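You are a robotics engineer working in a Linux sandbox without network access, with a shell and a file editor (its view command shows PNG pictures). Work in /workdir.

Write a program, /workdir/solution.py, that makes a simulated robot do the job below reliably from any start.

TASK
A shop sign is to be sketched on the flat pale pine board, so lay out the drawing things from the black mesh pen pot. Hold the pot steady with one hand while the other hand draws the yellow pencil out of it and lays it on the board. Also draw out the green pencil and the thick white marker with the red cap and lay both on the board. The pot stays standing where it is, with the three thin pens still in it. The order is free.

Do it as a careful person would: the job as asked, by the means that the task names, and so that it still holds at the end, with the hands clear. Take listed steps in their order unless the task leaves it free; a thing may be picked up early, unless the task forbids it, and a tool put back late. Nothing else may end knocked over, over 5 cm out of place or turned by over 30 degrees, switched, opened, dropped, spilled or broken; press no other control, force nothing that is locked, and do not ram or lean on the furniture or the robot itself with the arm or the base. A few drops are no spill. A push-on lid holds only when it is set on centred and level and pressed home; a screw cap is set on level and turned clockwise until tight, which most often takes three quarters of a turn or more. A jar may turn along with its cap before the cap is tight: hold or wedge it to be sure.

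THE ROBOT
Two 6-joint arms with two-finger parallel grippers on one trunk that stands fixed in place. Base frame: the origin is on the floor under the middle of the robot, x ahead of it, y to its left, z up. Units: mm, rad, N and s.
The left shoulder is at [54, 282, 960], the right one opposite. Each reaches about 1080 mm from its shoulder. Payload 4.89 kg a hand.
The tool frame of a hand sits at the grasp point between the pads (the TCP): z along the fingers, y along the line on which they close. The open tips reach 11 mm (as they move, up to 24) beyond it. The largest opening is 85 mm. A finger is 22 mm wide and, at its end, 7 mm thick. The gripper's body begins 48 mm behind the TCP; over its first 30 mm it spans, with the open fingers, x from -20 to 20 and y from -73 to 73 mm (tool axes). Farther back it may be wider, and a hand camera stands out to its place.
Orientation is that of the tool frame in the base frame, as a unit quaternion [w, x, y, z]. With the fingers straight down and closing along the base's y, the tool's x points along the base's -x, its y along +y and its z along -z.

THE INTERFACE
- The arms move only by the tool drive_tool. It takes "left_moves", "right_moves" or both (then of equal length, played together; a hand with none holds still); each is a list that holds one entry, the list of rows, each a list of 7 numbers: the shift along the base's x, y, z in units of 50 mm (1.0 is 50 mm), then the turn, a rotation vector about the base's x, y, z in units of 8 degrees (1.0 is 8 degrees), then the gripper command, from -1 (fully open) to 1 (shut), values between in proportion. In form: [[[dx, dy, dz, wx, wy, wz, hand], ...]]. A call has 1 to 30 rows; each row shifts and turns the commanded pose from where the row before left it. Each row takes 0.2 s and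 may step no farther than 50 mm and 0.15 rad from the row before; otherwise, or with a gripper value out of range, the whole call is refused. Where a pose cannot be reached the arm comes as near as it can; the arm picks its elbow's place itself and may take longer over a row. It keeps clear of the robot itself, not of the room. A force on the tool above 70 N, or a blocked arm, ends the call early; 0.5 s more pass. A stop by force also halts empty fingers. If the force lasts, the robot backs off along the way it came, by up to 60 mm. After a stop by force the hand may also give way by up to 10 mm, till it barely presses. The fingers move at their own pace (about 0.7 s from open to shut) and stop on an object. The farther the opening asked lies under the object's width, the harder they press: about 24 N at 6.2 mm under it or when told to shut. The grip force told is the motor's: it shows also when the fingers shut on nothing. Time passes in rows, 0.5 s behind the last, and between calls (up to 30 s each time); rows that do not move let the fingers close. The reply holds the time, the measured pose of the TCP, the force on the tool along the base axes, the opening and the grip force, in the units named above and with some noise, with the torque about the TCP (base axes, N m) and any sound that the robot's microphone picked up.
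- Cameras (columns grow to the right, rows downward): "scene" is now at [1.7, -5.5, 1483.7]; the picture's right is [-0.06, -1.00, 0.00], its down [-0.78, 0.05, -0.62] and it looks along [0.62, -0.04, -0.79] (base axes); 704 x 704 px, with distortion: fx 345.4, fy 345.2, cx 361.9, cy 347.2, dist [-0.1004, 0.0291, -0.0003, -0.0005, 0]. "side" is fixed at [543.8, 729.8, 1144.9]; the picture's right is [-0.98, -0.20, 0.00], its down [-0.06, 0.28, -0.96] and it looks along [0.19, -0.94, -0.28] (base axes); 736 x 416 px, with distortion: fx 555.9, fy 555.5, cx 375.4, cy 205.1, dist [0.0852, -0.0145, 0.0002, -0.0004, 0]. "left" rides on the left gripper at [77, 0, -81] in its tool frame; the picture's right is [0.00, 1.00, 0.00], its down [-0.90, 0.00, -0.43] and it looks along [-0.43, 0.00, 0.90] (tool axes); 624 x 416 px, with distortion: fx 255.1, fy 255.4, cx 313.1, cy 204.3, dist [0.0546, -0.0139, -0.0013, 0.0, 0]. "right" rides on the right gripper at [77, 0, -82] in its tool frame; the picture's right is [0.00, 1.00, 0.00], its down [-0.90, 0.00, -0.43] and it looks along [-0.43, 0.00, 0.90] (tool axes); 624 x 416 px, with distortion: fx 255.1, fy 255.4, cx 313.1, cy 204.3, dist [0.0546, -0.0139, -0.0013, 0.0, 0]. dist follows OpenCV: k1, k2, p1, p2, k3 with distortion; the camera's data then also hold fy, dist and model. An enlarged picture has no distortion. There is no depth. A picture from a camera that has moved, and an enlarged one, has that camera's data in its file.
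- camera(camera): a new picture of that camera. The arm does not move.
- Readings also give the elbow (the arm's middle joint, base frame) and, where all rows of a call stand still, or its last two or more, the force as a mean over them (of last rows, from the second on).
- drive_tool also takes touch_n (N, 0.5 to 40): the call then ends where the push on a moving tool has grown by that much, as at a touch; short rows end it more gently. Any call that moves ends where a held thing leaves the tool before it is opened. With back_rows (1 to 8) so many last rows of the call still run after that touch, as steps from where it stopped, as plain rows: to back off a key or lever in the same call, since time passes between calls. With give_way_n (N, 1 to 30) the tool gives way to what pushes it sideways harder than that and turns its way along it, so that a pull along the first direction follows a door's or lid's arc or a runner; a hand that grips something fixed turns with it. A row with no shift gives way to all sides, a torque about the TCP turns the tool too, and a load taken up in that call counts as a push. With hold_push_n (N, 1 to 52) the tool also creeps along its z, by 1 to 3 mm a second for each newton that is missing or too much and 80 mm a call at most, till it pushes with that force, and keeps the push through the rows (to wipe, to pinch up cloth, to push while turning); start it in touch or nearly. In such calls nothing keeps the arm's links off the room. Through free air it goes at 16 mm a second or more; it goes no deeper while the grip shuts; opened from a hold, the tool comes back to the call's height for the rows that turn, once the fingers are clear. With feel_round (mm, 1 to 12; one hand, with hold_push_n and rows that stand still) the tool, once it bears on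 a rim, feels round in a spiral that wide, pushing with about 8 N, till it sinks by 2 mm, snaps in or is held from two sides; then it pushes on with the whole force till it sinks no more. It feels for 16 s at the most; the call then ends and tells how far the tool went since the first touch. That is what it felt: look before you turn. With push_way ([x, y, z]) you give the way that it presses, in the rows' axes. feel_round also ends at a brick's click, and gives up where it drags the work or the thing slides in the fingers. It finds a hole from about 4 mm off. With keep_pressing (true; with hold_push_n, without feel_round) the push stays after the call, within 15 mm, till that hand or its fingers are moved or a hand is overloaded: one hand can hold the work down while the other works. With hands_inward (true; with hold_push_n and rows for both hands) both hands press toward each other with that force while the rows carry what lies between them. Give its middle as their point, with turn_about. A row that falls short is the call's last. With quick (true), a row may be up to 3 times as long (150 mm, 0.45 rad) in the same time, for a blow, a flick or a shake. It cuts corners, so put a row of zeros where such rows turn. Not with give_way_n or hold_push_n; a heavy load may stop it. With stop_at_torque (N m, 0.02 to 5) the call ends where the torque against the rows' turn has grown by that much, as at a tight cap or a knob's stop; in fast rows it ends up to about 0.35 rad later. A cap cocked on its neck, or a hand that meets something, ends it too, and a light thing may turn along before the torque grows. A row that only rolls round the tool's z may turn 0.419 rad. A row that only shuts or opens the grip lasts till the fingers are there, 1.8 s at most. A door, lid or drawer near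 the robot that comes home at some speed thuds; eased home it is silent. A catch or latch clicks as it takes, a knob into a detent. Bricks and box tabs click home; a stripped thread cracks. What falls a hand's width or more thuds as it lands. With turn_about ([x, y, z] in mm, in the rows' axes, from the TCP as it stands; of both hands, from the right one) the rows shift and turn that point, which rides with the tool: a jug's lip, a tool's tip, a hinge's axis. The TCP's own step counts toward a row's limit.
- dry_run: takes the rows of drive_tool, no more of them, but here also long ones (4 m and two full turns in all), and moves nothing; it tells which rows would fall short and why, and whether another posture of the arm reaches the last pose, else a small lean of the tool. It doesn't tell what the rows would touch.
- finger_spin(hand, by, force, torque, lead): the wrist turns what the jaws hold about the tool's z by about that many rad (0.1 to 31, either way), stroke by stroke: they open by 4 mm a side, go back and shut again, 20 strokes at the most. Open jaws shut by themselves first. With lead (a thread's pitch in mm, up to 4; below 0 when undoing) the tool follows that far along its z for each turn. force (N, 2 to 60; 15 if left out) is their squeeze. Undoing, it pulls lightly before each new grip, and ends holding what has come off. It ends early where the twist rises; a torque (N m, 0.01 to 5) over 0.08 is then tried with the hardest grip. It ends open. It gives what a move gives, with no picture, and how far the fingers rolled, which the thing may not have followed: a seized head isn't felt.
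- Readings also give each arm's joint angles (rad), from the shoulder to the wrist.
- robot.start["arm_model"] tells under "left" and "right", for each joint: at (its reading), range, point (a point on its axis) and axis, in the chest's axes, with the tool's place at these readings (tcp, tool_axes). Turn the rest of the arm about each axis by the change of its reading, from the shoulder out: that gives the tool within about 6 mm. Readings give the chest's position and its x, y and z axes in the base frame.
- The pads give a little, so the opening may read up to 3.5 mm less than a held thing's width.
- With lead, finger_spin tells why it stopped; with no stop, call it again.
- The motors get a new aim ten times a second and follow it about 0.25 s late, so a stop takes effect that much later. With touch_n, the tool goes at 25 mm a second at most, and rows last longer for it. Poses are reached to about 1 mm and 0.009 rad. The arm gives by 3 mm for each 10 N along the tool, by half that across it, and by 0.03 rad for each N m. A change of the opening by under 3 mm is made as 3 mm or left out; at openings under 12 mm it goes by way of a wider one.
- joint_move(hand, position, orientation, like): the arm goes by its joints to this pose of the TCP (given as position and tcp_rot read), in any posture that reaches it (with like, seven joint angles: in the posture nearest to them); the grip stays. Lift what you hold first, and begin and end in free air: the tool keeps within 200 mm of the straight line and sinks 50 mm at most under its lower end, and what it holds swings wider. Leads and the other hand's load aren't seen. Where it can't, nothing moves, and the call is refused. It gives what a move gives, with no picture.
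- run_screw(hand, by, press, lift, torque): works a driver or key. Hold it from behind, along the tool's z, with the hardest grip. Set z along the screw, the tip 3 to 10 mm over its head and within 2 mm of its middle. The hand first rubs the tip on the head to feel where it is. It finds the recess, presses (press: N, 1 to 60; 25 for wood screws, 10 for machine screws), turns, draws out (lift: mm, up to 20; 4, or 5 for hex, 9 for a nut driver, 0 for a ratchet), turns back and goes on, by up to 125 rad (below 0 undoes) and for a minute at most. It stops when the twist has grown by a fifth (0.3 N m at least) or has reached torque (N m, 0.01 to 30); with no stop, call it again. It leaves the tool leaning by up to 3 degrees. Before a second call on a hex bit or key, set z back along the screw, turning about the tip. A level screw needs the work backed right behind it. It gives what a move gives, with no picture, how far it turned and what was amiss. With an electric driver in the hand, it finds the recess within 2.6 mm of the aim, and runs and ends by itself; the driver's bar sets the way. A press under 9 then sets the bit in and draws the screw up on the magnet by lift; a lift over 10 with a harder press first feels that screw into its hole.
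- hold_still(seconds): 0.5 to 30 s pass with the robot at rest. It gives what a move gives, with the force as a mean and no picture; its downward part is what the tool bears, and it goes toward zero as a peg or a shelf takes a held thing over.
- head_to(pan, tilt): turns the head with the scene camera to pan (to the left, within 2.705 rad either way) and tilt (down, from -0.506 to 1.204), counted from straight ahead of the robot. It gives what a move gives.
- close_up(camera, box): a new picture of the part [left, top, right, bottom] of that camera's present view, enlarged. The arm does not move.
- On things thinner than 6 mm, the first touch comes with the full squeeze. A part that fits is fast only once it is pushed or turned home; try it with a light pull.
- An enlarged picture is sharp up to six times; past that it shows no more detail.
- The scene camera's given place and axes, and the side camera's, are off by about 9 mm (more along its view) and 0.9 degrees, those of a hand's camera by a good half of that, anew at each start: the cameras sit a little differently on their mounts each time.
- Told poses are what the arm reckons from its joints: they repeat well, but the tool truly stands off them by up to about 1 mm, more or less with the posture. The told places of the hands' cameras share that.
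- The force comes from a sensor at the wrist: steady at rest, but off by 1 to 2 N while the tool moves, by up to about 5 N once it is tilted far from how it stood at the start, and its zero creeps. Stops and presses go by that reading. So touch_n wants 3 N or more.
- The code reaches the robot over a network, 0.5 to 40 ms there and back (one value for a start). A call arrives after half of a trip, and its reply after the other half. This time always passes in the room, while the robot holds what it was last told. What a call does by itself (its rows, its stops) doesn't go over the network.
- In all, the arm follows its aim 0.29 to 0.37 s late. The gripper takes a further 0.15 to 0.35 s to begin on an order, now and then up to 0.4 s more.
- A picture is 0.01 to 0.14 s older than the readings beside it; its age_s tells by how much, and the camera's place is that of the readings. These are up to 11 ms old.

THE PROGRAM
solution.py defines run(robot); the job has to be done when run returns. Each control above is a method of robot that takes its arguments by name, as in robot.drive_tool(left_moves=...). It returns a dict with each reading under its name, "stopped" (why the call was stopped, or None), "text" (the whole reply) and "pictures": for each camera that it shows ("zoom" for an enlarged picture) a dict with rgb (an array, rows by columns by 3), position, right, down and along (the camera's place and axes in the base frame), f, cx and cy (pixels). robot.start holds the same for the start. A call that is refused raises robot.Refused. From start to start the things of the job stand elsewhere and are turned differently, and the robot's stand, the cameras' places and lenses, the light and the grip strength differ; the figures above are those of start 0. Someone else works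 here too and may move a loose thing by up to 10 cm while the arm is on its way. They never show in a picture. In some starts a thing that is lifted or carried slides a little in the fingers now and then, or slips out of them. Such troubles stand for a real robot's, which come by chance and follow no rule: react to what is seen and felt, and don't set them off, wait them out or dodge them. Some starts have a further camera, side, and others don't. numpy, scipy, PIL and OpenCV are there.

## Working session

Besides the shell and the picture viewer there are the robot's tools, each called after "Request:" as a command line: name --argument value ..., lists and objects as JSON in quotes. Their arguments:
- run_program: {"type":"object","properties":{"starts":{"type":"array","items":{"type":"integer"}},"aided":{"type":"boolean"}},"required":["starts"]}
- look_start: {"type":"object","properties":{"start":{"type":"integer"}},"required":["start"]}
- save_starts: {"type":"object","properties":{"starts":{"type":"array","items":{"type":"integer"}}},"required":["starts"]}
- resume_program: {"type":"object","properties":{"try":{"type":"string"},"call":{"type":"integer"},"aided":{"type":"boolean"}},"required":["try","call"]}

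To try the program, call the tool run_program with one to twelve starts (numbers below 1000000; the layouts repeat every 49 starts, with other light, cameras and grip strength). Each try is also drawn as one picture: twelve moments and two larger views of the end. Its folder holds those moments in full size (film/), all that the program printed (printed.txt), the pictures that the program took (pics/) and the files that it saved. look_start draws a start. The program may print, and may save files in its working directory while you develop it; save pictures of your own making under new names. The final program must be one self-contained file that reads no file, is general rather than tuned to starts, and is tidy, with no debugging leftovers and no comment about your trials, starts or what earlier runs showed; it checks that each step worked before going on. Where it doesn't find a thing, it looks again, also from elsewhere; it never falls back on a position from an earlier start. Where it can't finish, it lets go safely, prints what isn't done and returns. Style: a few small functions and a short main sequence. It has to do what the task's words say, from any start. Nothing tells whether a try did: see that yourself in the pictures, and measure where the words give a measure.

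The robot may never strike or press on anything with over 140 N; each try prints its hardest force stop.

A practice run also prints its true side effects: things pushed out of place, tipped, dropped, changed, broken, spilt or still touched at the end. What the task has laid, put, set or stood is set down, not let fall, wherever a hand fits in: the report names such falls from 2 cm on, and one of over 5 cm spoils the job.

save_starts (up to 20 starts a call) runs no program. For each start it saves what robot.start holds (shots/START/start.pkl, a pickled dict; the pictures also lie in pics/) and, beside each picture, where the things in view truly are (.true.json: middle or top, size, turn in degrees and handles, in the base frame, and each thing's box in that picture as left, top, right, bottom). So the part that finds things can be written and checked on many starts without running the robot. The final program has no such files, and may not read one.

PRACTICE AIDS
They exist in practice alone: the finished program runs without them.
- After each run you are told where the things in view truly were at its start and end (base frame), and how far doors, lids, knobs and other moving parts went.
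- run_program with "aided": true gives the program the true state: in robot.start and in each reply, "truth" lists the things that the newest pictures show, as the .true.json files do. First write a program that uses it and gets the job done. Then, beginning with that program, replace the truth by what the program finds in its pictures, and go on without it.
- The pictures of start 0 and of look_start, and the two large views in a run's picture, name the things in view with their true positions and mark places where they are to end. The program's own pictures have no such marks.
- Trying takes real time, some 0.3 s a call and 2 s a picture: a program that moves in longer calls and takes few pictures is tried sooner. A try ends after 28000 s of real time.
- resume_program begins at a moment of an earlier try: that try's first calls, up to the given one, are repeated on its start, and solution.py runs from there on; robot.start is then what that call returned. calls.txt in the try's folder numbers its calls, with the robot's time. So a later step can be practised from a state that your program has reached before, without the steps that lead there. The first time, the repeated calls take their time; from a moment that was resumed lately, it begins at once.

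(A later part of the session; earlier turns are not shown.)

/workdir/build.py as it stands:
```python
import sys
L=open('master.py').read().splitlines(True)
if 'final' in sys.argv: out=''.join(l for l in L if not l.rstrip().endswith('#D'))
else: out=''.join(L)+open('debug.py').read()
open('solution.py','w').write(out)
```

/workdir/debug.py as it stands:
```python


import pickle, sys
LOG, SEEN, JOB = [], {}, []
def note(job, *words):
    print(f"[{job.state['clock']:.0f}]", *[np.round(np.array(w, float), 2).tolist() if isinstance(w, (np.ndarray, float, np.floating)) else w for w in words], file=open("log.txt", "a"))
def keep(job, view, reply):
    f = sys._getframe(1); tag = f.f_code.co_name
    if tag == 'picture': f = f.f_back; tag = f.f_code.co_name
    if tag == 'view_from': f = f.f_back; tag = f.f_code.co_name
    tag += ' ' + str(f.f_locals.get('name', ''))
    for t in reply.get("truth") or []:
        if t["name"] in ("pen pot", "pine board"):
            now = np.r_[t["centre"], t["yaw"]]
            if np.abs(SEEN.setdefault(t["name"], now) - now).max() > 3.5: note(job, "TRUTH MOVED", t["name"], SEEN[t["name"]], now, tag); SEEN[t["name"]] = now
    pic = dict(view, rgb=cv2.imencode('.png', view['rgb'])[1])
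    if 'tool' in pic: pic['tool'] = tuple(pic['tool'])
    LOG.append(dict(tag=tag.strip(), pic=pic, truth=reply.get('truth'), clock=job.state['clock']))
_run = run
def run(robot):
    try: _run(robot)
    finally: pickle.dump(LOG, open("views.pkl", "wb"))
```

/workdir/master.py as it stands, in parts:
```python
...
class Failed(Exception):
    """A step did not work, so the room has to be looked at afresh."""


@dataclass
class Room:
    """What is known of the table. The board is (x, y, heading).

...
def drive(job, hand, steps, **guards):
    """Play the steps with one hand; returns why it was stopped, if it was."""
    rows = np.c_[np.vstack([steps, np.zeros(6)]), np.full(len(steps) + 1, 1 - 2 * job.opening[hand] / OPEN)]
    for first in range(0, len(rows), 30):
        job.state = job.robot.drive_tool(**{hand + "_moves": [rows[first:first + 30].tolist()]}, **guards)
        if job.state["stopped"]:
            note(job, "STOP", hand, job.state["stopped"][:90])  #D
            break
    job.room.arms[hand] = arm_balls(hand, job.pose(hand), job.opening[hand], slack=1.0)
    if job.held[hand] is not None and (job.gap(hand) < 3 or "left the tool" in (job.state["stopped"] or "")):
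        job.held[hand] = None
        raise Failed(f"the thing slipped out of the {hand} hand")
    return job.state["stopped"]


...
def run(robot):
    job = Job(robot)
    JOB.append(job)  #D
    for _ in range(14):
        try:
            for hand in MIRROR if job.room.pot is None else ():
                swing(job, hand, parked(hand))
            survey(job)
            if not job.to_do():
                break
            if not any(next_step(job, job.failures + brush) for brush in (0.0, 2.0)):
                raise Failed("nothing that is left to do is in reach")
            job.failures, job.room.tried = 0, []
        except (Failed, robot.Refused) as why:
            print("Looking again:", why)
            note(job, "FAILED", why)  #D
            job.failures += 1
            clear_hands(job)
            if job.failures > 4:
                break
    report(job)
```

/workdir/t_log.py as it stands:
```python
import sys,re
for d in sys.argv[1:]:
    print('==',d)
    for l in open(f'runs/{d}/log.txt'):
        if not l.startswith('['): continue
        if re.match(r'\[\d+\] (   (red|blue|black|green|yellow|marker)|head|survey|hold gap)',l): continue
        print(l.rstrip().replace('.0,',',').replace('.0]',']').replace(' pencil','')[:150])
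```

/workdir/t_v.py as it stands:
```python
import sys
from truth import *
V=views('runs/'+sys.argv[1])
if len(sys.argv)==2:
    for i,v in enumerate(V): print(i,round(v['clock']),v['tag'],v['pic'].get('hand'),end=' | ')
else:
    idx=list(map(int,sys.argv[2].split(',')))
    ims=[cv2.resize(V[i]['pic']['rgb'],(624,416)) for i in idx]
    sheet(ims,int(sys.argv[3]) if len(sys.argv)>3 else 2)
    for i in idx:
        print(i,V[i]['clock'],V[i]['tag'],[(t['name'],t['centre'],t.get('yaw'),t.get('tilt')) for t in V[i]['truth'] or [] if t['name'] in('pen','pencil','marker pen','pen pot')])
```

Request:
run_program --starts '[47,126,130,140,146,141,112,136,103,109,143,106]'

```text
start 47: the program ran to its end; ended at 289 s after 132 calls; force stops 0; side effects: none; picture: runs/019_start47/film.png
truly, at the start (base frame, mm): pen pot middle [733.0, 288.0, 784.0], turned 136.0 degrees; pencil middle [702.0, 279.0, 824.0], turned 17.0 degrees; pine board middle [776.0, -155.0, 745.0], turned -80.0 degrees; pencil middle [764.0, 297.0, 824.0], turned -162.0 degrees; marker pen middle [743.0, 275.0, 806.0], turned -118.0 degrees; pen middle [714.0, 308.0, 810.0], turned -42.0 degrees; pen middle [739.0, 316.0, 810.0], turned -104.0 degrees; pen middle [725.0, 261.0, 810.0], turned 72.0 degrees
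truly, at the end (base frame, mm): pen pot middle [733.0, 287.0, 784.0], turned 135.0 degrees; pencil middle [783.0, -212.0, 759.0], turned 17.0 degrees; pine board middle [776.0, -155.0, 745.0], turned -80.0 degrees; pencil middle [762.0, -104.0, 759.0], turned 2.0 degrees; marker pen middle [774.0, -168.0, 764.0], turned 9.0 degrees; table easel middle [808.0, -570.0, 938.0], turned -138.0 degrees; pen middle [712.0, 307.0, 810.0], turned -33.0 degrees; pen middle [739.0, 315.0, 809.0], turned -105.0 degrees; pen middle [725.0, 260.0, 810.0], turned 71.0 degrees
Done: both pencils and the marker lie on the board.

start 126: the program ran to its end; ended at 290 s after 133 calls; force stops 0; side effects: none; picture: runs/019_start126/film.png
truly, at the start (base frame, mm): pen pot middle [848.0, 260.0, 784.0], turned -175.0 degrees; pencil middle [835.0, 231.0, 824.0], turned 66.0 degrees; pine board middle [807.0, -27.0, 745.0], turned -80.0 degrees; pencil middle [861.0, 289.0, 824.0], turned -113.0 degrees; marker pen middle [865.0, 259.0, 806.0], turned -69.0 degrees; pen middle [820.0, 258.0, 810.0], turned 7.0 degrees; pen middle [831.0, 283.0, 810.0], turned -55.0 degrees; pen middle [864.0, 236.0, 810.0], turned 121.0 degrees
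truly, at the end (base frame, mm): pen pot middle [848.0, 258.0, 784.0], turned -176.0 degrees; pencil middle [796.0, 32.0, 759.0], turned 9.0 degrees; pine board middle [807.0, -27.0, 745.0], turned -80.0 degrees; pencil middle [816.0, -78.0, 759.0], turned 10.0 degrees; marker pen middle [808.0, -24.0, 764.0], turned 10.0 degrees; table easel middle [858.0, -520.0, 938.0], turned -138.0 degrees
Done: both pencils and the marker lie on the board.

start 130: the program ran to its end; ended at 353 s after 175 calls; force stops 0; side effects: none; picture: runs/019_start130/film.png
truly, at the start (base frame, mm): pen pot middle [838.0, 410.0, 784.0], turned -136.0 degrees; pencil middle [846.0, 379.0, 824.0], turned 105.0 degrees; pine board middle [718.0, -97.0, 745.0], turned -6.0 degrees; pencil middle [830.0, 440.0, 824.0], turned -74.0 degrees; marker pen middle [852.0, 420.0, 806.0], turned -29.0 degrees; pen middle [810.0, 416.0, 810.0], turned -16.0 degrees; pen middle [817.0, 391.0, 810.0], turned 46.0 degrees; pen middle [865.0, 401.0, 810.0], turned 160.0 degrees; earring card middle [906.0, 470.0, 1306.0], turned -90.0 degrees; earring card middle [906.0, 590.0, 1306.0], turned -90.0 degrees
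truly, at the end (base frame, mm): pen pot middle [838.0, 408.0, 784.0], turned -136.0 degrees; pencil middle [664.0, -91.0, 759.0], turned -96.0 degrees; pine board middle [718.0, -97.0, 745.0], turned -6.0 degrees; pencil middle [775.0, -103.0, 759.0], turned -96.0 degrees; marker pen middle [718.0, -97.0, 765.0], turned -96.0 degrees; table easel middle [808.0, -470.0, 938.0], turned -138.0 degrees; dust cloth middle [418.0, -759.0, 756.0], its own corners [[579.0, -820.0, 736.0], [400.0, -809.0, 736.0], [250.0, -709.0, 736.0], [471.0, -701.0, 738.0]], 20% lying open; pen middle [810.0, 415.0, 809.0], turned -17.0 degrees; pen middle [818.0, 388.0, 810.0], turned 55.0 degrees
Done: both pencils and the marker lie on the board.

start 140: the program ran to its end; ended at 346 s after 168 calls; force stops 0; side effects: none; picture: runs/019_start140/film.png
truly, at the start (base frame, mm): pen pot middle [864.0, 360.0, 784.0], turned 1.0 degrees; pencil middle [880.0, 388.0, 824.0], turned -118.0 degrees; pine board middle [798.0, -91.0, 745.0], turned -26.0 degrees; pencil middle [849.0, 332.0, 824.0], turned 63.0 degrees; marker pen middle [848.0, 362.0, 806.0], turned 107.0 degrees; earring card middle [906.0, 470.0, 1306.0], turned -90.0 degrees; earring card middle [906.0, 590.0, 1306.0], turned -90.0 degrees; pen middle [851.0, 384.0, 810.0], turned -63.0 degrees
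truly, at the end (base frame, mm): pen pot middle [864.0, 359.0, 784.0], turned 0.0 degrees; pencil middle [849.0, -118.0, 759.0], turned 49.0 degrees; pine board middle [798.0, -91.0, 745.0], turned -26.0 degrees; pencil middle [748.0, -64.0, 759.0], turned -116.0 degrees; marker pen middle [786.0, -86.0, 765.0], turned 64.0 degrees; table easel middle [808.0, -470.0, 938.0], turned -138.0 degrees; dust cloth middle [418.0, -759.0, 756.0], its own corners [[579.0, -820.0, 736.0], [400.0, -809.0, 736.0], [250.0, -709.0, 736.0], [471.0, -701.0, 738.0]], 20% lying open
Done: both pencils and the marker lie on the board.

start 146: the program ran to its end; ended at 268 s after 135 calls; force stops 0; side effects: none; picture: runs/019_start146/film.png
truly, at the start (base frame, mm): pen pot middle [887.0, 77.0, 784.0], turned 144.0 degrees; pencil middle [858.0, 63.0, 824.0], turned 25.0 degrees; pine board middle [741.0, -168.0, 745.0], turned -10.0 degrees; pencil middle [916.0, 90.0, 824.0], turned -154.0 degrees; marker pen middle [899.0, 65.0, 806.0], turned -110.0 degrees; table easel middle [808.0, -570.0, 938.0], turned -138.0 degrees
truly, at the end (base frame, mm): pen pot middle [887.0, 77.0, 784.0], turned 144.0 degrees; pencil middle [781.0, -177.0, 759.0], turned -101.0 degrees; pine board middle [741.0, -168.0, 745.0], turned -10.0 degrees; pencil middle [688.0, -159.0, 759.0], turned -100.0 degrees; marker pen middle [742.0, -168.0, 763.0], turned -100.0 degrees; table easel middle [808.0, -570.0, 938.0], turned -138.0 degrees
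Done: both pencils and the marker lie on the board.

start 141: the program ran to its end; ended at 270 s after 133 calls; force stops 0; side effects: none; picture: runs/019_start141/film.png
truly, at the start (base frame, mm): pen pot middle [930.0, 172.0, 784.0], turned 175.0 degrees; pencil middle [912.0, 145.0, 824.0], turned 56.0 degrees; pine board middle [796.0, -94.0, 745.0], turned -6.0 degrees; pencil middle [948.0, 198.0, 824.0], turned -123.0 degrees; marker pen middle [946.0, 168.0, 806.0], turned -78.0 degrees
truly, at the end (base frame, mm): pen pot middle [929.0, 170.0, 784.0], turned 174.0 degrees; pencil middle [854.0, -98.0, 759.0], turned -89.0 degrees; pine board middle [796.0, -94.0, 745.0], turned -6.0 degrees; pencil middle [744.0, -86.0, 759.0], turned -96.0 degrees; marker pen middle [797.0, -92.0, 764.0], turned -97.0 degrees; table easel middle [858.0, -520.0, 938.0], turned -138.0 degrees
Done: both pencils and the marker lie on the board.

start 112: the program ran to its end; ended at 283 s after 132 calls; force stops 0; side effects: none; picture: runs/019_start112/film.png
truly, at the start (base frame, mm): pen pot middle [798.0, 129.0, 784.0], turned -124.0 degrees; pencil middle [812.0, 100.0, 824.0], turned 117.0 degrees; pine board middle [873.0, -116.0, 745.0], turned -8.0 degrees; pencil middle [784.0, 157.0, 824.0], turned -62.0 degrees; marker pen middle [809.0, 141.0, 806.0], turned -18.0 degrees; table easel middle [858.0, -470.0, 938.0], turned -138.0 degrees; pen middle [769.0, 130.0, 810.0], turned -4.0 degrees; pen middle [781.0, 106.0, 810.0], turned 58.0 degrees; pen middle [826.0, 126.0, 810.0], turned 172.0 degrees; earring card middle [956.0, 470.0, 1306.0], turned -90.0 degrees
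truly, at the end (base frame, mm): pen pot middle [798.0, 128.0, 784.0], turned -124.0 degrees; pencil middle [932.0, -123.0, 759.0], turned -84.0 degrees; pine board middle [873.0, -116.0, 745.0], turned -8.0 degrees; pencil middle [817.0, -109.0, 759.0], turned -98.0 degrees; marker pen middle [880.0, -116.0, 765.0], turned -97.0 degrees; table easel middle [858.0, -470.0, 938.0], turned -138.0 degrees; dust cloth middle [468.0, -759.0, 756.0], its own corners [[629.0, -820.0, 736.0], [450.0, -809.0, 736.0], [300.0, -709.0, 736.0], [521.0, -701.0, 738.0]], 20% lying open
Done: both pencils and the marker lie on the board.

start 136: the program ran to its end; ended at 287 s after 136 calls; force stops 0; side effects: none; picture: runs/019_start136/film.png
truly, at the start (base frame, mm): pen pot middle [814.0, 238.0, 784.0], turned 170.0 degrees; pencil middle [794.0, 213.0, 824.0], turned 51.0 degrees; pine board middle [719.0, -166.0, 745.0], turned -113.0 degrees; pencil middle [834.0, 262.0, 824.0], turned -128.0 degrees; marker pen middle [830.0, 233.0, 806.0], turned -84.0 degrees; pen middle [787.0, 244.0, 810.0], turned -8.0 degrees; pen middle [803.0, 264.0, 810.0], turned -70.0 degrees; pen middle [823.0, 211.0, 810.0], turned 106.0 degrees; earring card middle [906.0, 370.0, 1306.0], turned -90.0 degrees; earring card middle [906.0, 490.0, 1306.0], turned -90.0 degrees
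truly, at the end (base frame, mm): pen pot middle [815.0, 238.0, 784.0], turned 170.0 degrees; pencil middle [736.0, -116.0, 759.0], turned -23.0 degrees; pine board middle [719.0, -166.0, 745.0], turned -113.0 degrees; pencil middle [692.0, -220.0, 759.0], turned -23.0 degrees; marker pen middle [711.0, -167.0, 763.0], turned -16.0 degrees; table easel middle [808.0, -570.0, 938.0], turned -138.0 degrees
Done: both pencils and the marker lie on the board.

start 103: the program ran to its end; ended at 463 s after 220 calls; force stops 0; side effects: none; picture: runs/019_start103/film.png
truly, at the start (base frame, mm): pen pot middle [685.0, 226.0, 784.0], turned 132.0 degrees; pencil middle [654.0, 219.0, 824.0], turned 13.0 degrees; pine board middle [833.0, -187.0, 745.0], turned -89.0 degrees; pencil middle [716.0, 233.0, 824.0], turned -166.0 degrees; marker pen middle [695.0, 212.0, 806.0], turned -121.0 degrees; pen middle [667.0, 247.0, 810.0], turned -46.0 degrees; pen middle [693.0, 253.0, 810.0], turned -108.0 degrees; pen middle [676.0, 199.0, 810.0], turned 68.0 degrees; earring card middle [956.0, 420.0, 1306.0], turned -90.0 degrees
truly, at the end (base frame, mm): pen pot middle [686.0, 226.0, 784.0], turned 133.0 degrees; pencil middle [836.0, -242.0, 759.0], turned -5.0 degrees; pine board middle [833.0, -187.0, 745.0], turned -89.0 degrees; pencil middle [848.0, -131.0, 759.0], turned 2.0 degrees; marker pen middle [838.0, -188.0, 764.0], turned -179.0 degrees; pen middle [666.0, 246.0, 810.0], turned -35.0 degrees; pen middle [693.0, 254.0, 809.0], turned -107.0 degrees; table easel middle [858.0, -520.0, 938.0], turned -138.0 degrees; pen middle [677.0, 199.0, 810.0], turned 69.0 degrees
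Looking again: the thing slipped out of the right hand
Looking again: the thing slipped out of the right hand
Looking again: the thing slipped out of the right hand
Done: both pencils and the marker lie on the board.

start 109: the program ran to its end; ended at 284 s after 137 calls; force stops 0; side effects: none; picture: runs/019_start109/film.png
truly, at the start (base frame, mm): pen pot middle [671.0, 313.0, 784.0], turned -176.0 degrees; pencil middle [657.0, 284.0, 824.0], turned 65.0 degrees; pine board middle [815.0, -160.0, 745.0], turned 174.0 degrees; pencil middle [685.0, 342.0, 824.0], turned -114.0 degrees; marker pen middle [688.0, 312.0, 806.0], turned -69.0 degrees; pen middle [654.0, 336.0, 810.0], turned -56.0 degrees; pen middle [643.0, 312.0, 810.0], turned 6.0 degrees; pen middle [686.0, 289.0, 810.0], turned 120.0 degrees
truly, at the end (base frame, mm): pen pot middle [671.0, 312.0, 784.0], turned -176.0 degrees; pencil middle [870.0, -161.0, 759.0], turned -88.0 degrees; pine board middle [815.0, -160.0, 745.0], turned 174.0 degrees; pencil middle [760.0, -151.0, 759.0], turned -96.0 degrees; marker pen middle [812.0, -156.0, 764.0], turned -95.0 degrees; pen middle [654.0, 335.0, 809.0], turned -56.0 degrees; pen middle [643.0, 310.0, 810.0], turned 15.0 degrees; table easel middle [808.0, -520.0, 938.0], turned -138.0 degrees; pen middle [686.0, 288.0, 810.0], turned 120.0 degrees
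Done: both pencils and the marker lie on the board.

start 143: the program ran to its end; ended at 285 s after 134 calls; force stops 0; side effects: none; picture: runs/019_start143/film.png
truly, at the start (base frame, mm): pen pot middle [870.0, 315.0, 784.0], turned -179.0 degrees; pencil middle [855.0, 286.0, 824.0], turned 62.0 degrees; pine board middle [732.0, -80.0, 745.0], turned 79.0 degrees; pencil middle [885.0, 343.0, 824.0], turned -117.0 degrees; marker pen middle [887.0, 313.0, 806.0], turned -72.0 degrees; pen middle [842.0, 315.0, 810.0], turned 3.0 degrees; pen middle [854.0, 339.0, 810.0], turned -59.0 degrees; pen middle [884.0, 290.0, 810.0], turned 117.0 degrees; earring card middle [906.0, 420.0, 1306.0], turned -90.0 degrees
truly, at the end (base frame, mm): pen pot middle [870.0, 314.0, 784.0], turned -179.0 degrees; pencil middle [719.0, -138.0, 759.0], turned -11.0 degrees; pine board middle [732.0, -80.0, 745.0], turned 79.0 degrees; pencil middle [738.0, -28.0, 759.0], turned -10.0 degrees; marker pen middle [728.0, -83.0, 764.0], turned -10.0 degrees; table easel middle [808.0, -520.0, 938.0], turned -138.0 degrees
Done: both pencils and the marker lie on the board.

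start 106: the program ran to its end; ended at 515 s after 258 calls; force stops 0; side effects: none; picture: runs/019_start106/film.png
truly, at the start (base frame, mm): pen pot middle [725.0, 290.0, 784.0], turned 39.0 degrees; pencil middle [720.0, 321.0, 824.0], turned -80.0 degrees; pine board middle [772.0, -169.0, 745.0], turned 127.0 degrees; pencil middle [731.0, 258.0, 824.0], turned 101.0 degrees; marker pen middle [711.0, 281.0, 806.0], turned 146.0 degrees; pen middle [699.0, 300.0, 810.0], turned -25.0 degrees; pen middle [747.0, 307.0, 810.0], turned -139.0 degrees; pen middle [752.0, 281.0, 810.0], turned 159.0 degrees; earring card middle [906.0, 370.0, 1306.0], turned -90.0 degrees; earring card middle [906.0, 490.0, 1306.0], turned -90.0 degrees
truly, at the end (base frame, mm): pen pot middle [725.0, 290.0, 784.0], turned 39.0 degrees; pencil middle [803.0, -216.0, 759.0], turned 21.0 degrees; pine board middle [772.0, -169.0, 745.0], turned 127.0 degrees; pencil middle [739.0, -125.0, 759.0], turned -143.0 degrees; marker pen middle [777.0, -189.0, 765.0], turned 20.0 degrees; table easel middle [808.0, -570.0, 938.0], turned -138.0 degrees; pen middle [699.0, 301.0, 810.0], turned -25.0 degrees; pen middle [747.0, 308.0, 810.0], turned -132.0 degrees; pen middle [752.0, 281.0, 809.0], turned 159.0 degrees
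Looking again: the thing slipped out of the right hand
Looking again: the thing slipped out of the left hand
Looking again: the fingers did not close on the green pencil alone
Done: both pencils and the marker lie on the board.
```

```bash
cd /workdir; python3 t_log.py 019_start103 019_start106; cat runs/019_start103/printed.txt | head -20; ls runs/019_start103
```

```text
== 019_start103
[33] plan green right [718.98, 227.14, 889.6] [0.29, 0.63, -0.72] 13.16 None
[41] aim green right 0.43 0.34
[48] gap 7.1 27.1 [0.2, 1.6, 1]
[56] STOP right stopped in row 15 (right hand): the held thing left the tool; the commanded pose is now th
[56] FAILED the thing slipped out of the right hand
[93]    lying green 0.18 [[884, 47, 739], [817, -111, 759]]
[93] plan green right [850.44, -31.8, 763.3] [-0, -0, -1] 10.41 None
[101] aim green right 0.53 -1.3
[107] gap 7.1 26.2 [0.3, -1.2, 0.1]
[120] board 0.98 7.1
[125] down 0.22 [-0.4, -0.5, -0.6] 7.1
[166]    lying green 0.66 [[936, -127, 759], [764, -132, 759]]
[166] plan yellow right [634.02, 217.75, 876.93] [0.9, 0.08, -0.44] 13.14 [0.6, -0.72, -0.34]
[185] holdpot 0.65 -0.75
[203] aim yellow right 0.61 -1.44
[209] gap 6.9 26.1 [2.1, -0.2, 1.4]
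[222] board 0.75 6.4
[226] down 0.11 [1.2, -0.6, 0.3] 6.4
[275]    lying green 0.65 [[936, -127, 759], [764, -131, 759]]
[275]    lying yellow 0.71 [[925, -252, 759], [754, -232, 759]]
[275] plan marker right [685.03, 206.18, 859.33] [0.64, 0.53, -0.56] 9.78 None
[284] aim marker right 0.22 -1.52
[290] gap 16.8 27.0 [1.1, 0.8, 2.1]
[300] board 0.77 16.8
[302] STOP right stopped in row 4 (right hand): the held thing left the tool; the commanded pose is now the
[302] FAILED the thing slipped out of the right hand
[342]    lying green 0.66 [[936, -128, 759], [764, -132, 759]]
[342]    lying yellow 0.72 [[925, -248, 759], [753, -234, 759]]
[342]    lying marker 0.59 [[845, -194, 764], [715, -228, 764]]
[342] plan marker right [810.46, -203.23, 779.55] [0, 0, -1] 7.44 None
[351] aim marker right 0.55 0.16
[357] gap 20.0 26.8 [0.8, -0.7, -0.2]
[359] STOP right stopped in row 7 (right hand): the held thing left the tool; the commanded pose is now the
[359] FAILED the thing slipped out of the right hand
[397]    lying green 0.66 [[937, -127, 759], [765, -132, 759]]
[397]    lying yellow 0.71 [[925, -248, 759], [754, -234, 759]]
[397]    lying marker 0.56 [[848, -190, 764], [718, -229, 764]]
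[397] plan marker right [798.28, -204.98, 779.55] [-0, -0, -1] 8.37 None
[406] aim marker right 0.42 -1.94
[412] gap 20.0 27.0 [0.1, 0.1, -0.2]
[420] board 0.74 20.0
[425] down 0.03 [0.4, -0.1, -1] 20.0
[463]    lying green 0.66 [[936, -127, 759], [765, -132, 759]]
[463]    lying yellow 0.73 [[925, -248, 759], [754, -235, 759]]
[463]    lying marker 0.53 [[775, -188, 764], [910, -185, 764]]
== 019_start106
[39] plan green right [733.22, 239.35, 877.44] [-0.23, 0.87, -0.44] 13.98 None
[47] aim green right 0.46 0.04
[52] gap 7.3 32.6 [-0.5, 2.2, 1.2]
[62] STOP right stopped in row 20 (right hand): the held thing left the tool; the commanded pose is now th
[62] FAILED the thing slipped out of the right hand
[104]    lying green 0.0 [[522, -281, 739], [627, -145, 739]]
[108]    wide green 0.25 [[636, 208, 739], [778, 111, 739]]
[115]    near green 0.27 [[666, 229, 739], [810, 135, 739]]
[115] plan green left [738.2, 182.07, 759.8] [0, -0, -1] 9.36 None
[121] aim green left 0.62 0.22
[127] gap 7.3 32.1 [0.2, 0.3, -0.3]
[132] STOP left stopped in row 7 (left hand): the held thing left the tool; the commanded pose is now the
[132] FAILED the thing slipped out of the left hand
[177]    lying green 0.0 [[669, -241, 759], [582, -93, 759]]
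[181]    wide green 0.2 [[651, 75, 739], [820, 44, 739]]
[190]    near green 0.31 [[685, 94, 739], [855, 67, 739]]
[190] plan green right [769.62, 80.31, 759.8] [-0, 0, -1] 9.36 None
[196] aim green right 0.26 -2.49
[202] gap 0.0 26.2 [0.5, 0.3, 0.1]
[202] FAILED the fingers did not close on the green alone
[249]    lying green 0.0 [[459, -317, 739], [631, -316, 739]]
[252]    wide green 0.19 [[698, 93, 739], [867, 60, 739]]
[261]    near green 0.35 [[736, 114, 739], [905, 84, 739]]
[261] plan green left [820.41, 99.06, 759.8] [0, -0, -1] 8.89 None
[266] aim green left 0.72 0.27
[272] gap 7.6 32.4 [-0.2, 0.5, 0.6]
[277] board 0.86 7.6
[282] down -0.79 [0.3, 0.5, 0.5] 7.6
[328]    lying green 0.65 [[667, -177, 759], [804, -73, 759]]
[328] plan yellow right [716.85, 319.63, 896.97] [0, 0.69, -0.72] 12.67 [0.81, -0.47, -0.34]
[342] holdpot 0.74 0.75
[359] aim yellow right 0.24 2.49
[365] gap 7.6 32.7 [0, 1.5, 1.5]
[380] board 0.87 7.6
[384] down 0.21 [-0.8, 1.1, 1] 7.6
[441]    lying green 0.65 [[667, -176, 759], [804, -72, 759]]
[441]    lying yellow 0.71 [[882, -184, 759], [722, -246, 759]]
[441] plan marker left [705.64, 289.04, 874.22] [0.3, -0.36, -0.88] 9.18 None
[447] aim marker left 0.45 -1.65
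[453] gap 16.7 32.8 [-0.1, 0.8, 2]
[464] board 0.49 16.7
[468] down 0.17 [1.8, 1.1, 1] 16.7
[515]    lying green 0.65 [[667, -177, 759], [804, -73, 759]]
[515]    lying yellow 0.66 [[883, -184, 759], [722, -246, 759]]
[515]    lying marker 0.53 [[840, -165, 764], [714, -214, 764]]
Looking again: the thing slipped out of the right hand
Looking again: the thing slipped out of the right hand
Looking again: the thing slipped out of the right hand
Done: both pencils and the marker lie on the board.
calls.txt
film
film.png
log.txt
pics
printed.txt
solution.py
views.pkl
```

```bash
cd /workdir; python3 t_v.py 019_start106 | tr '|' '\n' | awk '$2>170 && $2<280' | grep -v take_views | tr '\n' '|'
```

```text
 30 181 wide_views None | 31 186 seek green pencil left | 32 196 aim green pencil right | 33 202 take green pencil right | 34 217 wide_views None | 35 220 wide_views right | 42 252 wide_views None | 43 257 seek green pencil left | 44 266 aim green pencil left | 45 272 take green pencil left | 46 277 carry green pencil left |
```

```bash
cd /workdir; python3 t_v.py 019_start106 31,32,33,43 2 | cut -c1-100; grep -nE "\[(19|20|21|22)[0-9]\]" runs/019_start106/log.txt | cut -c1-200
```

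```text
31 185.8 seek green pencil []
32 196.5 aim green pencil []
33 202.4 take green pencil []
43 256.9 seek green pencil []
43:[190]    near green pencil 0.31 [[685.0, 94.0, 739.0], [855.0, 67.0, 739.0]]
44:[190] plan green pencil right [769.62, 80.31, 759.8] [-0.0, 0.0, -1.0] 9.36 None
45:[196] aim green pencil right 0.26 -2.49
46:[202] gap 0.0 26.2 [0.5, 0.3, 0.1]
47:[202] FAILED the fingers did not close on the green pencil alone
48:[217] head 888.0 [698.0, 260.0, 735.0] 0.73 [749.73, -180.28, 0.63] 0.37
49:[223] head 922.0 [720.0, 288.0, 735.0] 0.72 [769.92, -167.69, 0.65] 0.92
```

View /workdir/pics/m.png

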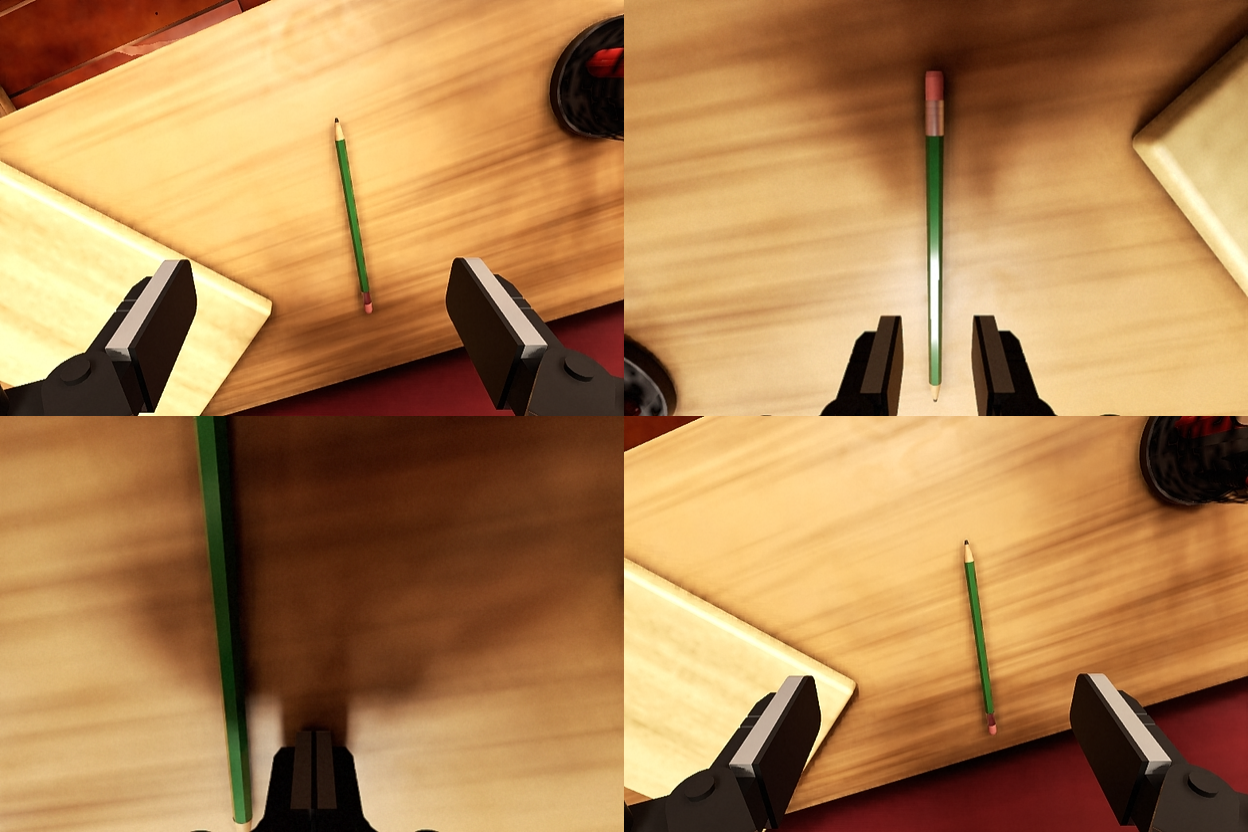

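```bash
cd /workdir; python3 - <<'E'
s=open('master.py').read()
s=s.replace('''    """A step did not work, so the room has to be looked at afresh."""
''','''    """A step did not work, so the room has to be looked at afresh."""


class Slipped(Failed):
    """A thing has left the fingers; that casts no doubt on what was seen or planned."""
''')
s=s.replace('''raise Failed(f"the thing slipped out''','''raise Slipped(f"the thing slipped out''')
s=s.replace('''            job.failures += 1
''','''            job.failures = 0 if isinstance(why, Slipped) else job.failures + 1
''')
s=s.replace("for _ in range(14):","for _ in range(20):")
open('master.py','w').write(s)
E
python3 build.py; python3 -c "import solution"
```

```text
(no output)
```

Request:
run_program --starts '[54,57,60,63,91,94,152,155,158,161,189,192]'

```text
start 54: the program ran to its end; ended at 286 s after 131 calls; force stops 0; side effects: none; picture: runs/020_start54/film.png
truly, at the start (base frame, mm): pen pot middle [685.0, 226.0, 784.0], turned 132.0 degrees; pencil middle [654.0, 219.0, 824.0], turned 13.0 degrees; pine board middle [833.0, -187.0, 745.0], turned -89.0 degrees; pencil middle [716.0, 233.0, 824.0], turned -166.0 degrees; marker pen middle [695.0, 212.0, 806.0], turned -121.0 degrees; pen middle [693.0, 253.0, 810.0], turned -108.0 degrees; pen middle [667.0, 247.0, 810.0], turned -46.0 degrees; pen middle [676.0, 199.0, 810.0], turned 68.0 degrees; earring card middle [956.0, 420.0, 1306.0], turned -90.0 degrees; earring card middle [956.0, 540.0, 1306.0], turned -90.0 degrees
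truly, at the end (base frame, mm): pen pot middle [685.0, 226.0, 784.0], turned 132.0 degrees; pencil middle [832.0, -244.0, 759.0], turned -8.0 degrees; pine board middle [833.0, -187.0, 745.0], turned -89.0 degrees; pencil middle [829.0, -132.0, 759.0], turned 1.0 degrees; marker pen middle [831.0, -186.0, 763.0], turned -8.0 degrees; pen middle [666.0, 246.0, 810.0], turned -35.0 degrees; pen middle [693.0, 253.0, 809.0], turned -108.0 degrees; table easel middle [858.0, -520.0, 938.0], turned -138.0 degrees; pen middle [676.0, 199.0, 810.0], turned 68.0 degrees
Done: both pencils and the marker lie on the board.

start 57: the program ran to its end; ended at 292 s after 136 calls; force stops 0; side effects: none; picture: runs/020_start57/film.png
truly, at the start (base frame, mm): pen pot middle [725.0, 290.0, 784.0], turned 39.0 degrees; pencil middle [720.0, 321.0, 824.0], turned -80.0 degrees; pine board middle [772.0, -169.0, 745.0], turned 127.0 degrees; pencil middle [731.0, 258.0, 824.0], turned 101.0 degrees; marker pen middle [711.0, 281.0, 806.0], turned 146.0 degrees; pen middle [699.0, 300.0, 810.0], turned -25.0 degrees; pen middle [747.0, 307.0, 810.0], turned -139.0 degrees; pen middle [752.0, 281.0, 810.0], turned 159.0 degrees; earring card middle [906.0, 490.0, 1306.0], turned -90.0 degrees
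truly, at the end (base frame, mm): pen pot middle [725.0, 290.0, 784.0], turned 39.0 degrees; pencil middle [805.0, -221.0, 759.0], turned 30.0 degrees; pine board middle [772.0, -169.0, 745.0], turned 127.0 degrees; pencil middle [737.0, -128.0, 759.0], turned 37.0 degrees; marker pen middle [770.0, -173.0, 765.0], turned 37.0 degrees; table easel middle [808.0, -570.0, 938.0], turned -138.0 degrees; pen middle [699.0, 300.0, 810.0], turned -25.0 degrees; pen middle [748.0, 308.0, 810.0], turned -134.0 degrees; pen middle [753.0, 281.0, 809.0], turned 159.0 degrees
Done: both pencils and the marker lie on the board.

start 60: the program ran to its end; ended at 288 s after 137 calls; force stops 0; side effects: none; picture: runs/020_start60/film.png
truly, at the start (base frame, mm): pen pot middle [671.0, 313.0, 784.0], turned -176.0 degrees; pencil middle [657.0, 284.0, 824.0], turned 65.0 degrees; pine board middle [815.0, -160.0, 745.0], turned 174.0 degrees; pencil middle [685.0, 342.0, 824.0], turned -114.0 degrees; marker pen middle [688.0, 312.0, 806.0], turned -69.0 degrees; pen middle [654.0, 336.0, 810.0], turned -56.0 degrees; pen middle [643.0, 312.0, 810.0], turned 6.0 degrees; pen middle [686.0, 289.0, 810.0], turned 120.0 degrees; earring card middle [906.0, 540.0, 1306.0], turned -90.0 degrees; earring card middle [906.0, 420.0, 1306.0], turned -90.0 degrees
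truly, at the end (base frame, mm): pen pot middle [670.0, 311.0, 784.0], turned -177.0 degrees; pencil middle [876.0, -165.0, 759.0], turned -88.0 degrees; pine board middle [815.0, -160.0, 745.0], turned 174.0 degrees; pencil middle [760.0, -152.0, 759.0], turned -96.0 degrees; marker pen middle [814.0, -159.0, 764.0], turned -96.0 degrees; pen middle [653.0, 334.0, 809.0], turned -57.0 degrees; pen middle [641.0, 309.0, 810.0], turned 15.0 degrees; table easel middle [808.0, -520.0, 938.0], turned -138.0 degrees; pen middle [683.0, 287.0, 810.0], turned 111.0 degrees
Done: both pencils and the marker lie on the board.

start 63: the program ran to its end; ended at 281 s after 133 calls; force stops 0; side effects: none; picture: runs/020_start63/film.png
truly, at the start (base frame, mm): pen pot middle [798.0, 129.0, 784.0], turned -124.0 degrees; pencil middle [812.0, 100.0, 824.0], turned 117.0 degrees; pine board middle [873.0, -116.0, 745.0], turned -8.0 degrees; pencil middle [784.0, 157.0, 824.0], turned -62.0 degrees; marker pen middle [809.0, 141.0, 806.0], turned -18.0 degrees; table easel middle [858.0, -470.0, 938.0], turned -138.0 degrees; pen middle [781.0, 106.0, 810.0], turned 58.0 degrees; pen middle [769.0, 130.0, 810.0], turned -4.0 degrees
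truly, at the end (base frame, mm): pen pot middle [798.0, 128.0, 784.0], turned -124.0 degrees; pencil middle [931.0, -119.0, 759.0], turned -83.0 degrees; pine board middle [873.0, -116.0, 745.0], turned -8.0 degrees; pencil middle [819.0, -105.0, 759.0], turned -98.0 degrees; marker pen middle [876.0, -116.0, 765.0], turned -98.0 degrees; table easel middle [858.0, -470.0, 938.0], turned -138.0 degrees; dust cloth middle [468.0, -759.0, 756.0], its own corners [[629.0, -820.0, 736.0], [450.0, -809.0, 736.0], [300.0, -709.0, 736.0], [521.0, -701.0, 738.0]], 20% lying open
Done: both pencils and the marker lie on the board.

start 91: the program ran to its end; ended at 352 s after 174 calls; force stops 0; side effects: none; picture: runs/020_start91/film.png
truly, at the start (base frame, mm): pen pot middle [864.0, 360.0, 784.0], turned 1.0 degrees; pencil middle [880.0, 388.0, 824.0], turned -118.0 degrees; pine board middle [798.0, -91.0, 745.0], turned -26.0 degrees; pencil middle [849.0, 332.0, 824.0], turned 63.0 degrees; marker pen middle [848.0, 362.0, 806.0], turned 107.0 degrees; pen middle [851.0, 384.0, 810.0], turned -63.0 degrees; earring card middle [906.0, 470.0, 1306.0], turned -90.0 degrees; earring card middle [906.0, 590.0, 1306.0], turned -90.0 degrees
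truly, at the end (base frame, mm): pen pot middle [864.0, 359.0, 784.0], turned 0.0 degrees; pencil middle [779.0, -77.0, 759.0], turned -118.0 degrees; pine board middle [798.0, -91.0, 745.0], turned -26.0 degrees; pencil middle [750.0, -66.0, 759.0], turned -116.0 degrees; marker pen middle [802.0, -94.0, 765.0], turned 56.0 degrees; table easel middle [808.0, -470.0, 938.0], turned -138.0 degrees; dust cloth middle [418.0, -759.0, 756.0], its own corners [[579.0, -820.0, 736.0], [400.0, -809.0, 736.0], [250.0, -709.0, 736.0], [471.0, -701.0, 738.0]], 20% lying open
Done: both pencils and the marker lie on the board.

start 94: the program ran to its end; ended at 283 s after 133 calls; force stops 0; side effects: none; picture: runs/020_start94/film.png
truly, at the start (base frame, mm): pen pot middle [870.0, 315.0, 784.0], turned -179.0 degrees; pencil middle [855.0, 286.0, 824.0], turned 62.0 degrees; pine board middle [732.0, -80.0, 745.0], turned 79.0 degrees; pencil middle [885.0, 343.0, 824.0], turned -117.0 degrees; marker pen middle [887.0, 313.0, 806.0], turned -72.0 degrees; pen middle [842.0, 315.0, 810.0], turned 3.0 degrees; pen middle [854.0, 339.0, 810.0], turned -59.0 degrees; pen middle [884.0, 290.0, 810.0], turned 117.0 degrees; earring card middle [906.0, 420.0, 1306.0], turned -90.0 degrees; earring card middle [906.0, 540.0, 1306.0], turned -90.0 degrees
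truly, at the end (base frame, mm): pen pot middle [870.0, 314.0, 784.0], turned -179.0 degrees; pencil middle [716.0, -137.0, 759.0], turned -11.0 degrees; pine board middle [732.0, -80.0, 745.0], turned 79.0 degrees; pencil middle [737.0, -27.0, 759.0], turned -10.0 degrees; marker pen middle [727.0, -84.0, 764.0], turned -10.0 degrees; table easel middle [808.0, -520.0, 938.0], turned -138.0 degrees
Done: both pencils and the marker lie on the board.

start 152: the program ran to its end; ended at 282 s after 131 calls; force stops 0; side effects: none; picture: runs/020_start152/film.png
truly, at the start (base frame, mm): pen pot middle [685.0, 226.0, 784.0], turned 132.0 degrees; pencil middle [654.0, 219.0, 824.0], turned 13.0 degrees; pine board middle [833.0, -187.0, 745.0], turned -89.0 degrees; pencil middle [716.0, 233.0, 824.0], turned -166.0 degrees; marker pen middle [695.0, 212.0, 806.0], turned -121.0 degrees; pen middle [667.0, 247.0, 810.0], turned -46.0 degrees; pen middle [693.0, 253.0, 810.0], turned -108.0 degrees; pen middle [676.0, 199.0, 810.0], turned 68.0 degrees
truly, at the end (base frame, mm): pen pot middle [685.0, 226.0, 784.0], turned 132.0 degrees; pencil middle [834.0, -244.0, 759.0], turned -7.0 degrees; pine board middle [833.0, -187.0, 745.0], turned -89.0 degrees; pencil middle [829.0, -132.0, 759.0], turned 2.0 degrees; marker pen middle [832.0, -188.0, 763.0], turned -7.0 degrees; pen middle [665.0, 246.0, 810.0], turned -35.0 degrees; pen middle [693.0, 253.0, 809.0], turned -108.0 degrees; table easel middle [858.0, -520.0, 938.0], turned -138.0 degrees; pen middle [676.0, 199.0, 810.0], turned 68.0 degrees
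Done: both pencils and the marker lie on the board.

start 155: the program ran to its end; ended at 287 s after 137 calls; force stops 0; side effects: none; picture: runs/020_start155/film.png
truly, at the start (base frame, mm): pen pot middle [725.0, 290.0, 784.0], turned 39.0 degrees; pencil middle [720.0, 321.0, 824.0], turned -80.0 degrees; pine board middle [772.0, -169.0, 745.0], turned 127.0 degrees; pencil middle [731.0, 258.0, 824.0], turned 101.0 degrees; marker pen middle [711.0, 281.0, 806.0], turned 146.0 degrees; pen middle [699.0, 300.0, 810.0], turned -25.0 degrees; pen middle [747.0, 307.0, 810.0], turned -139.0 degrees; pen middle [752.0, 281.0, 810.0], turned 159.0 degrees; earring card middle [906.0, 370.0, 1306.0], turned -90.0 degrees; earring card middle [906.0, 490.0, 1306.0], turned -90.0 degrees
truly, at the end (base frame, mm): pen pot middle [726.0, 290.0, 784.0], turned 40.0 degrees; pencil middle [763.0, -162.0, 759.0], turned 37.0 degrees; pine board middle [772.0, -169.0, 745.0], turned 127.0 degrees; pencil middle [739.0, -126.0, 759.0], turned 36.0 degrees; marker pen middle [782.0, -182.0, 765.0], turned 37.0 degrees; table easel middle [808.0, -570.0, 938.0], turned -138.0 degrees; pen middle [700.0, 301.0, 810.0], turned -24.0 degrees; pen middle [748.0, 309.0, 810.0], turned -133.0 degrees; pen middle [753.0, 282.0, 809.0], turned 159.0 degrees
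Done: both pencils and the marker lie on the board.

start 158: the program ran to its end; ended at 288 s after 136 calls; force stops 0; side effects: none; picture: runs/020_start158/film.png
truly, at the start (base frame, mm): pen pot middle [671.0, 313.0, 784.0], turned -176.0 degrees; pencil middle [657.0, 284.0, 824.0], turned 65.0 degrees; pine board middle [815.0, -160.0, 745.0], turned 174.0 degrees; pencil middle [685.0, 342.0, 824.0], turned -114.0 degrees; marker pen middle [688.0, 312.0, 806.0], turned -69.0 degrees; pen middle [654.0, 336.0, 810.0], turned -56.0 degrees; pen middle [643.0, 312.0, 810.0], turned 6.0 degrees; pen middle [686.0, 289.0, 810.0], turned 120.0 degrees; earring card middle [906.0, 420.0, 1306.0], turned -90.0 degrees; earring card middle [906.0, 540.0, 1306.0], turned -90.0 degrees; table easel middle [808.0, -520.0, 938.0], turned -138.0 degrees
truly, at the end (base frame, mm): pen pot middle [670.0, 312.0, 784.0], turned -176.0 degrees; pencil middle [877.0, -164.0, 759.0], turned -99.0 degrees; pine board middle [815.0, -160.0, 745.0], turned 174.0 degrees; pencil middle [761.0, -151.0, 759.0], turned -96.0 degrees; marker pen middle [820.0, -159.0, 763.0], turned -89.0 degrees; pen middle [653.0, 335.0, 809.0], turned -56.0 degrees; pen middle [642.0, 310.0, 810.0], turned 14.0 degrees; table easel middle [808.0, -520.0, 938.0], turned -138.0 degrees; pen middle [684.0, 287.0, 810.0], turned 107.0 degrees
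Done: both pencils and the marker lie on the board.

start 161: the program ran to its end; ended at 284 s after 133 calls; force stops 0; side effects: none; picture: runs/020_start161/film.png
truly, at the start (base frame, mm): pen pot middle [798.0, 129.0, 784.0], turned -124.0 degrees; pencil middle [812.0, 100.0, 824.0], turned 117.0 degrees; pine board middle [873.0, -116.0, 745.0], turned -8.0 degrees; pencil middle [784.0, 157.0, 824.0], turned -62.0 degrees; marker pen middle [809.0, 141.0, 806.0], turned -18.0 degrees; table easel middle [858.0, -470.0, 938.0], turned -138.0 degrees; pen middle [769.0, 130.0, 810.0], turned -4.0 degrees; pen middle [781.0, 106.0, 810.0], turned 58.0 degrees; pen middle [826.0, 126.0, 810.0], turned 172.0 degrees
truly, at the end (base frame, mm): pen pot middle [798.0, 129.0, 784.0], turned -124.0 degrees; pencil middle [937.0, -119.0, 759.0], turned -84.0 degrees; pine board middle [873.0, -116.0, 745.0], turned -8.0 degrees; pencil middle [817.0, -105.0, 759.0], turned -97.0 degrees; marker pen middle [872.0, -114.0, 765.0], turned -98.0 degrees; table easel middle [858.0, -470.0, 938.0], turned -138.0 degrees; dust cloth middle [468.0, -759.0, 756.0], its own corners [[629.0, -820.0, 736.0], [450.0, -809.0, 736.0], [300.0, -709.0, 736.0], [521.0, -701.0, 738.0]], 20% lying open
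Done: both pencils and the marker lie on the board.

start 189: the program ran to its end; ended at 351 s after 172 calls; force stops 0; side effects: none; picture: runs/020_start189/film.png
truly, at the start (base frame, mm): pen pot middle [864.0, 360.0, 784.0], turned 1.0 degrees; pencil middle [879.0, 388.0, 824.0], turned -118.0 degrees; pine board middle [798.0, -91.0, 745.0], turned -26.0 degrees; pencil middle [849.0, 332.0, 824.0], turned 63.0 degrees; marker pen middle [847.0, 362.0, 806.0], turned 107.0 degrees; pen middle [850.0, 385.0, 810.0], turned -63.0 degrees
truly, at the end (base frame, mm): pen pot middle [864.0, 360.0, 784.0], turned 1.0 degrees; pencil middle [779.0, -84.0, 759.0], turned 66.0 degrees; pine board middle [798.0, -91.0, 745.0], turned -26.0 degrees; pencil middle [749.0, -64.0, 759.0], turned -116.0 degrees; marker pen middle [803.0, -96.0, 765.0], turned 56.0 degrees; table easel middle [808.0, -470.0, 938.0], turned -138.0 degrees; dust cloth middle [418.0, -759.0, 756.0], its own corners [[579.0, -820.0, 736.0], [400.0, -809.0, 736.0], [251.0, -709.0, 736.0], [471.0, -700.0, 738.0]], 20% lying open
Done: both pencils and the marker lie on the board.

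start 192: the program ran to its end; ended at 276 s after 134 calls; force stops 0; side effects: none; picture: runs/020_start192/film.png
truly, at the start (base frame, mm): pen pot middle [870.0, 315.0, 784.0], turned -179.0 degrees; pencil middle [855.0, 286.0, 824.0], turned 62.0 degrees; pine board middle [732.0, -80.0, 745.0], turned 79.0 degrees; pencil middle [885.0, 343.0, 824.0], turned -117.0 degrees; marker pen middle [887.0, 313.0, 806.0], turned -72.0 degrees; earring card middle [906.0, 420.0, 1306.0], turned -90.0 degrees; pen middle [842.0, 315.0, 810.0], turned 3.0 degrees; pen middle [854.0, 339.0, 810.0], turned -59.0 degrees; earring card middle [906.0, 540.0, 1306.0], turned -90.0 degrees; pen middle [884.0, 290.0, 810.0], turned 117.0 degrees
truly, at the end (base frame, mm): pen pot middle [869.0, 314.0, 784.0], turned -179.0 degrees; pencil middle [718.0, -136.0, 759.0], turned -11.0 degrees; pine board middle [732.0, -80.0, 745.0], turned 79.0 degrees; pencil middle [736.0, -24.0, 759.0], turned -10.0 degrees; marker pen middle [726.0, -79.0, 764.0], turned -9.0 degrees; table easel middle [808.0, -520.0, 938.0], turned -138.0 degrees
Done: both pencils and the marker lie on the board.
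```

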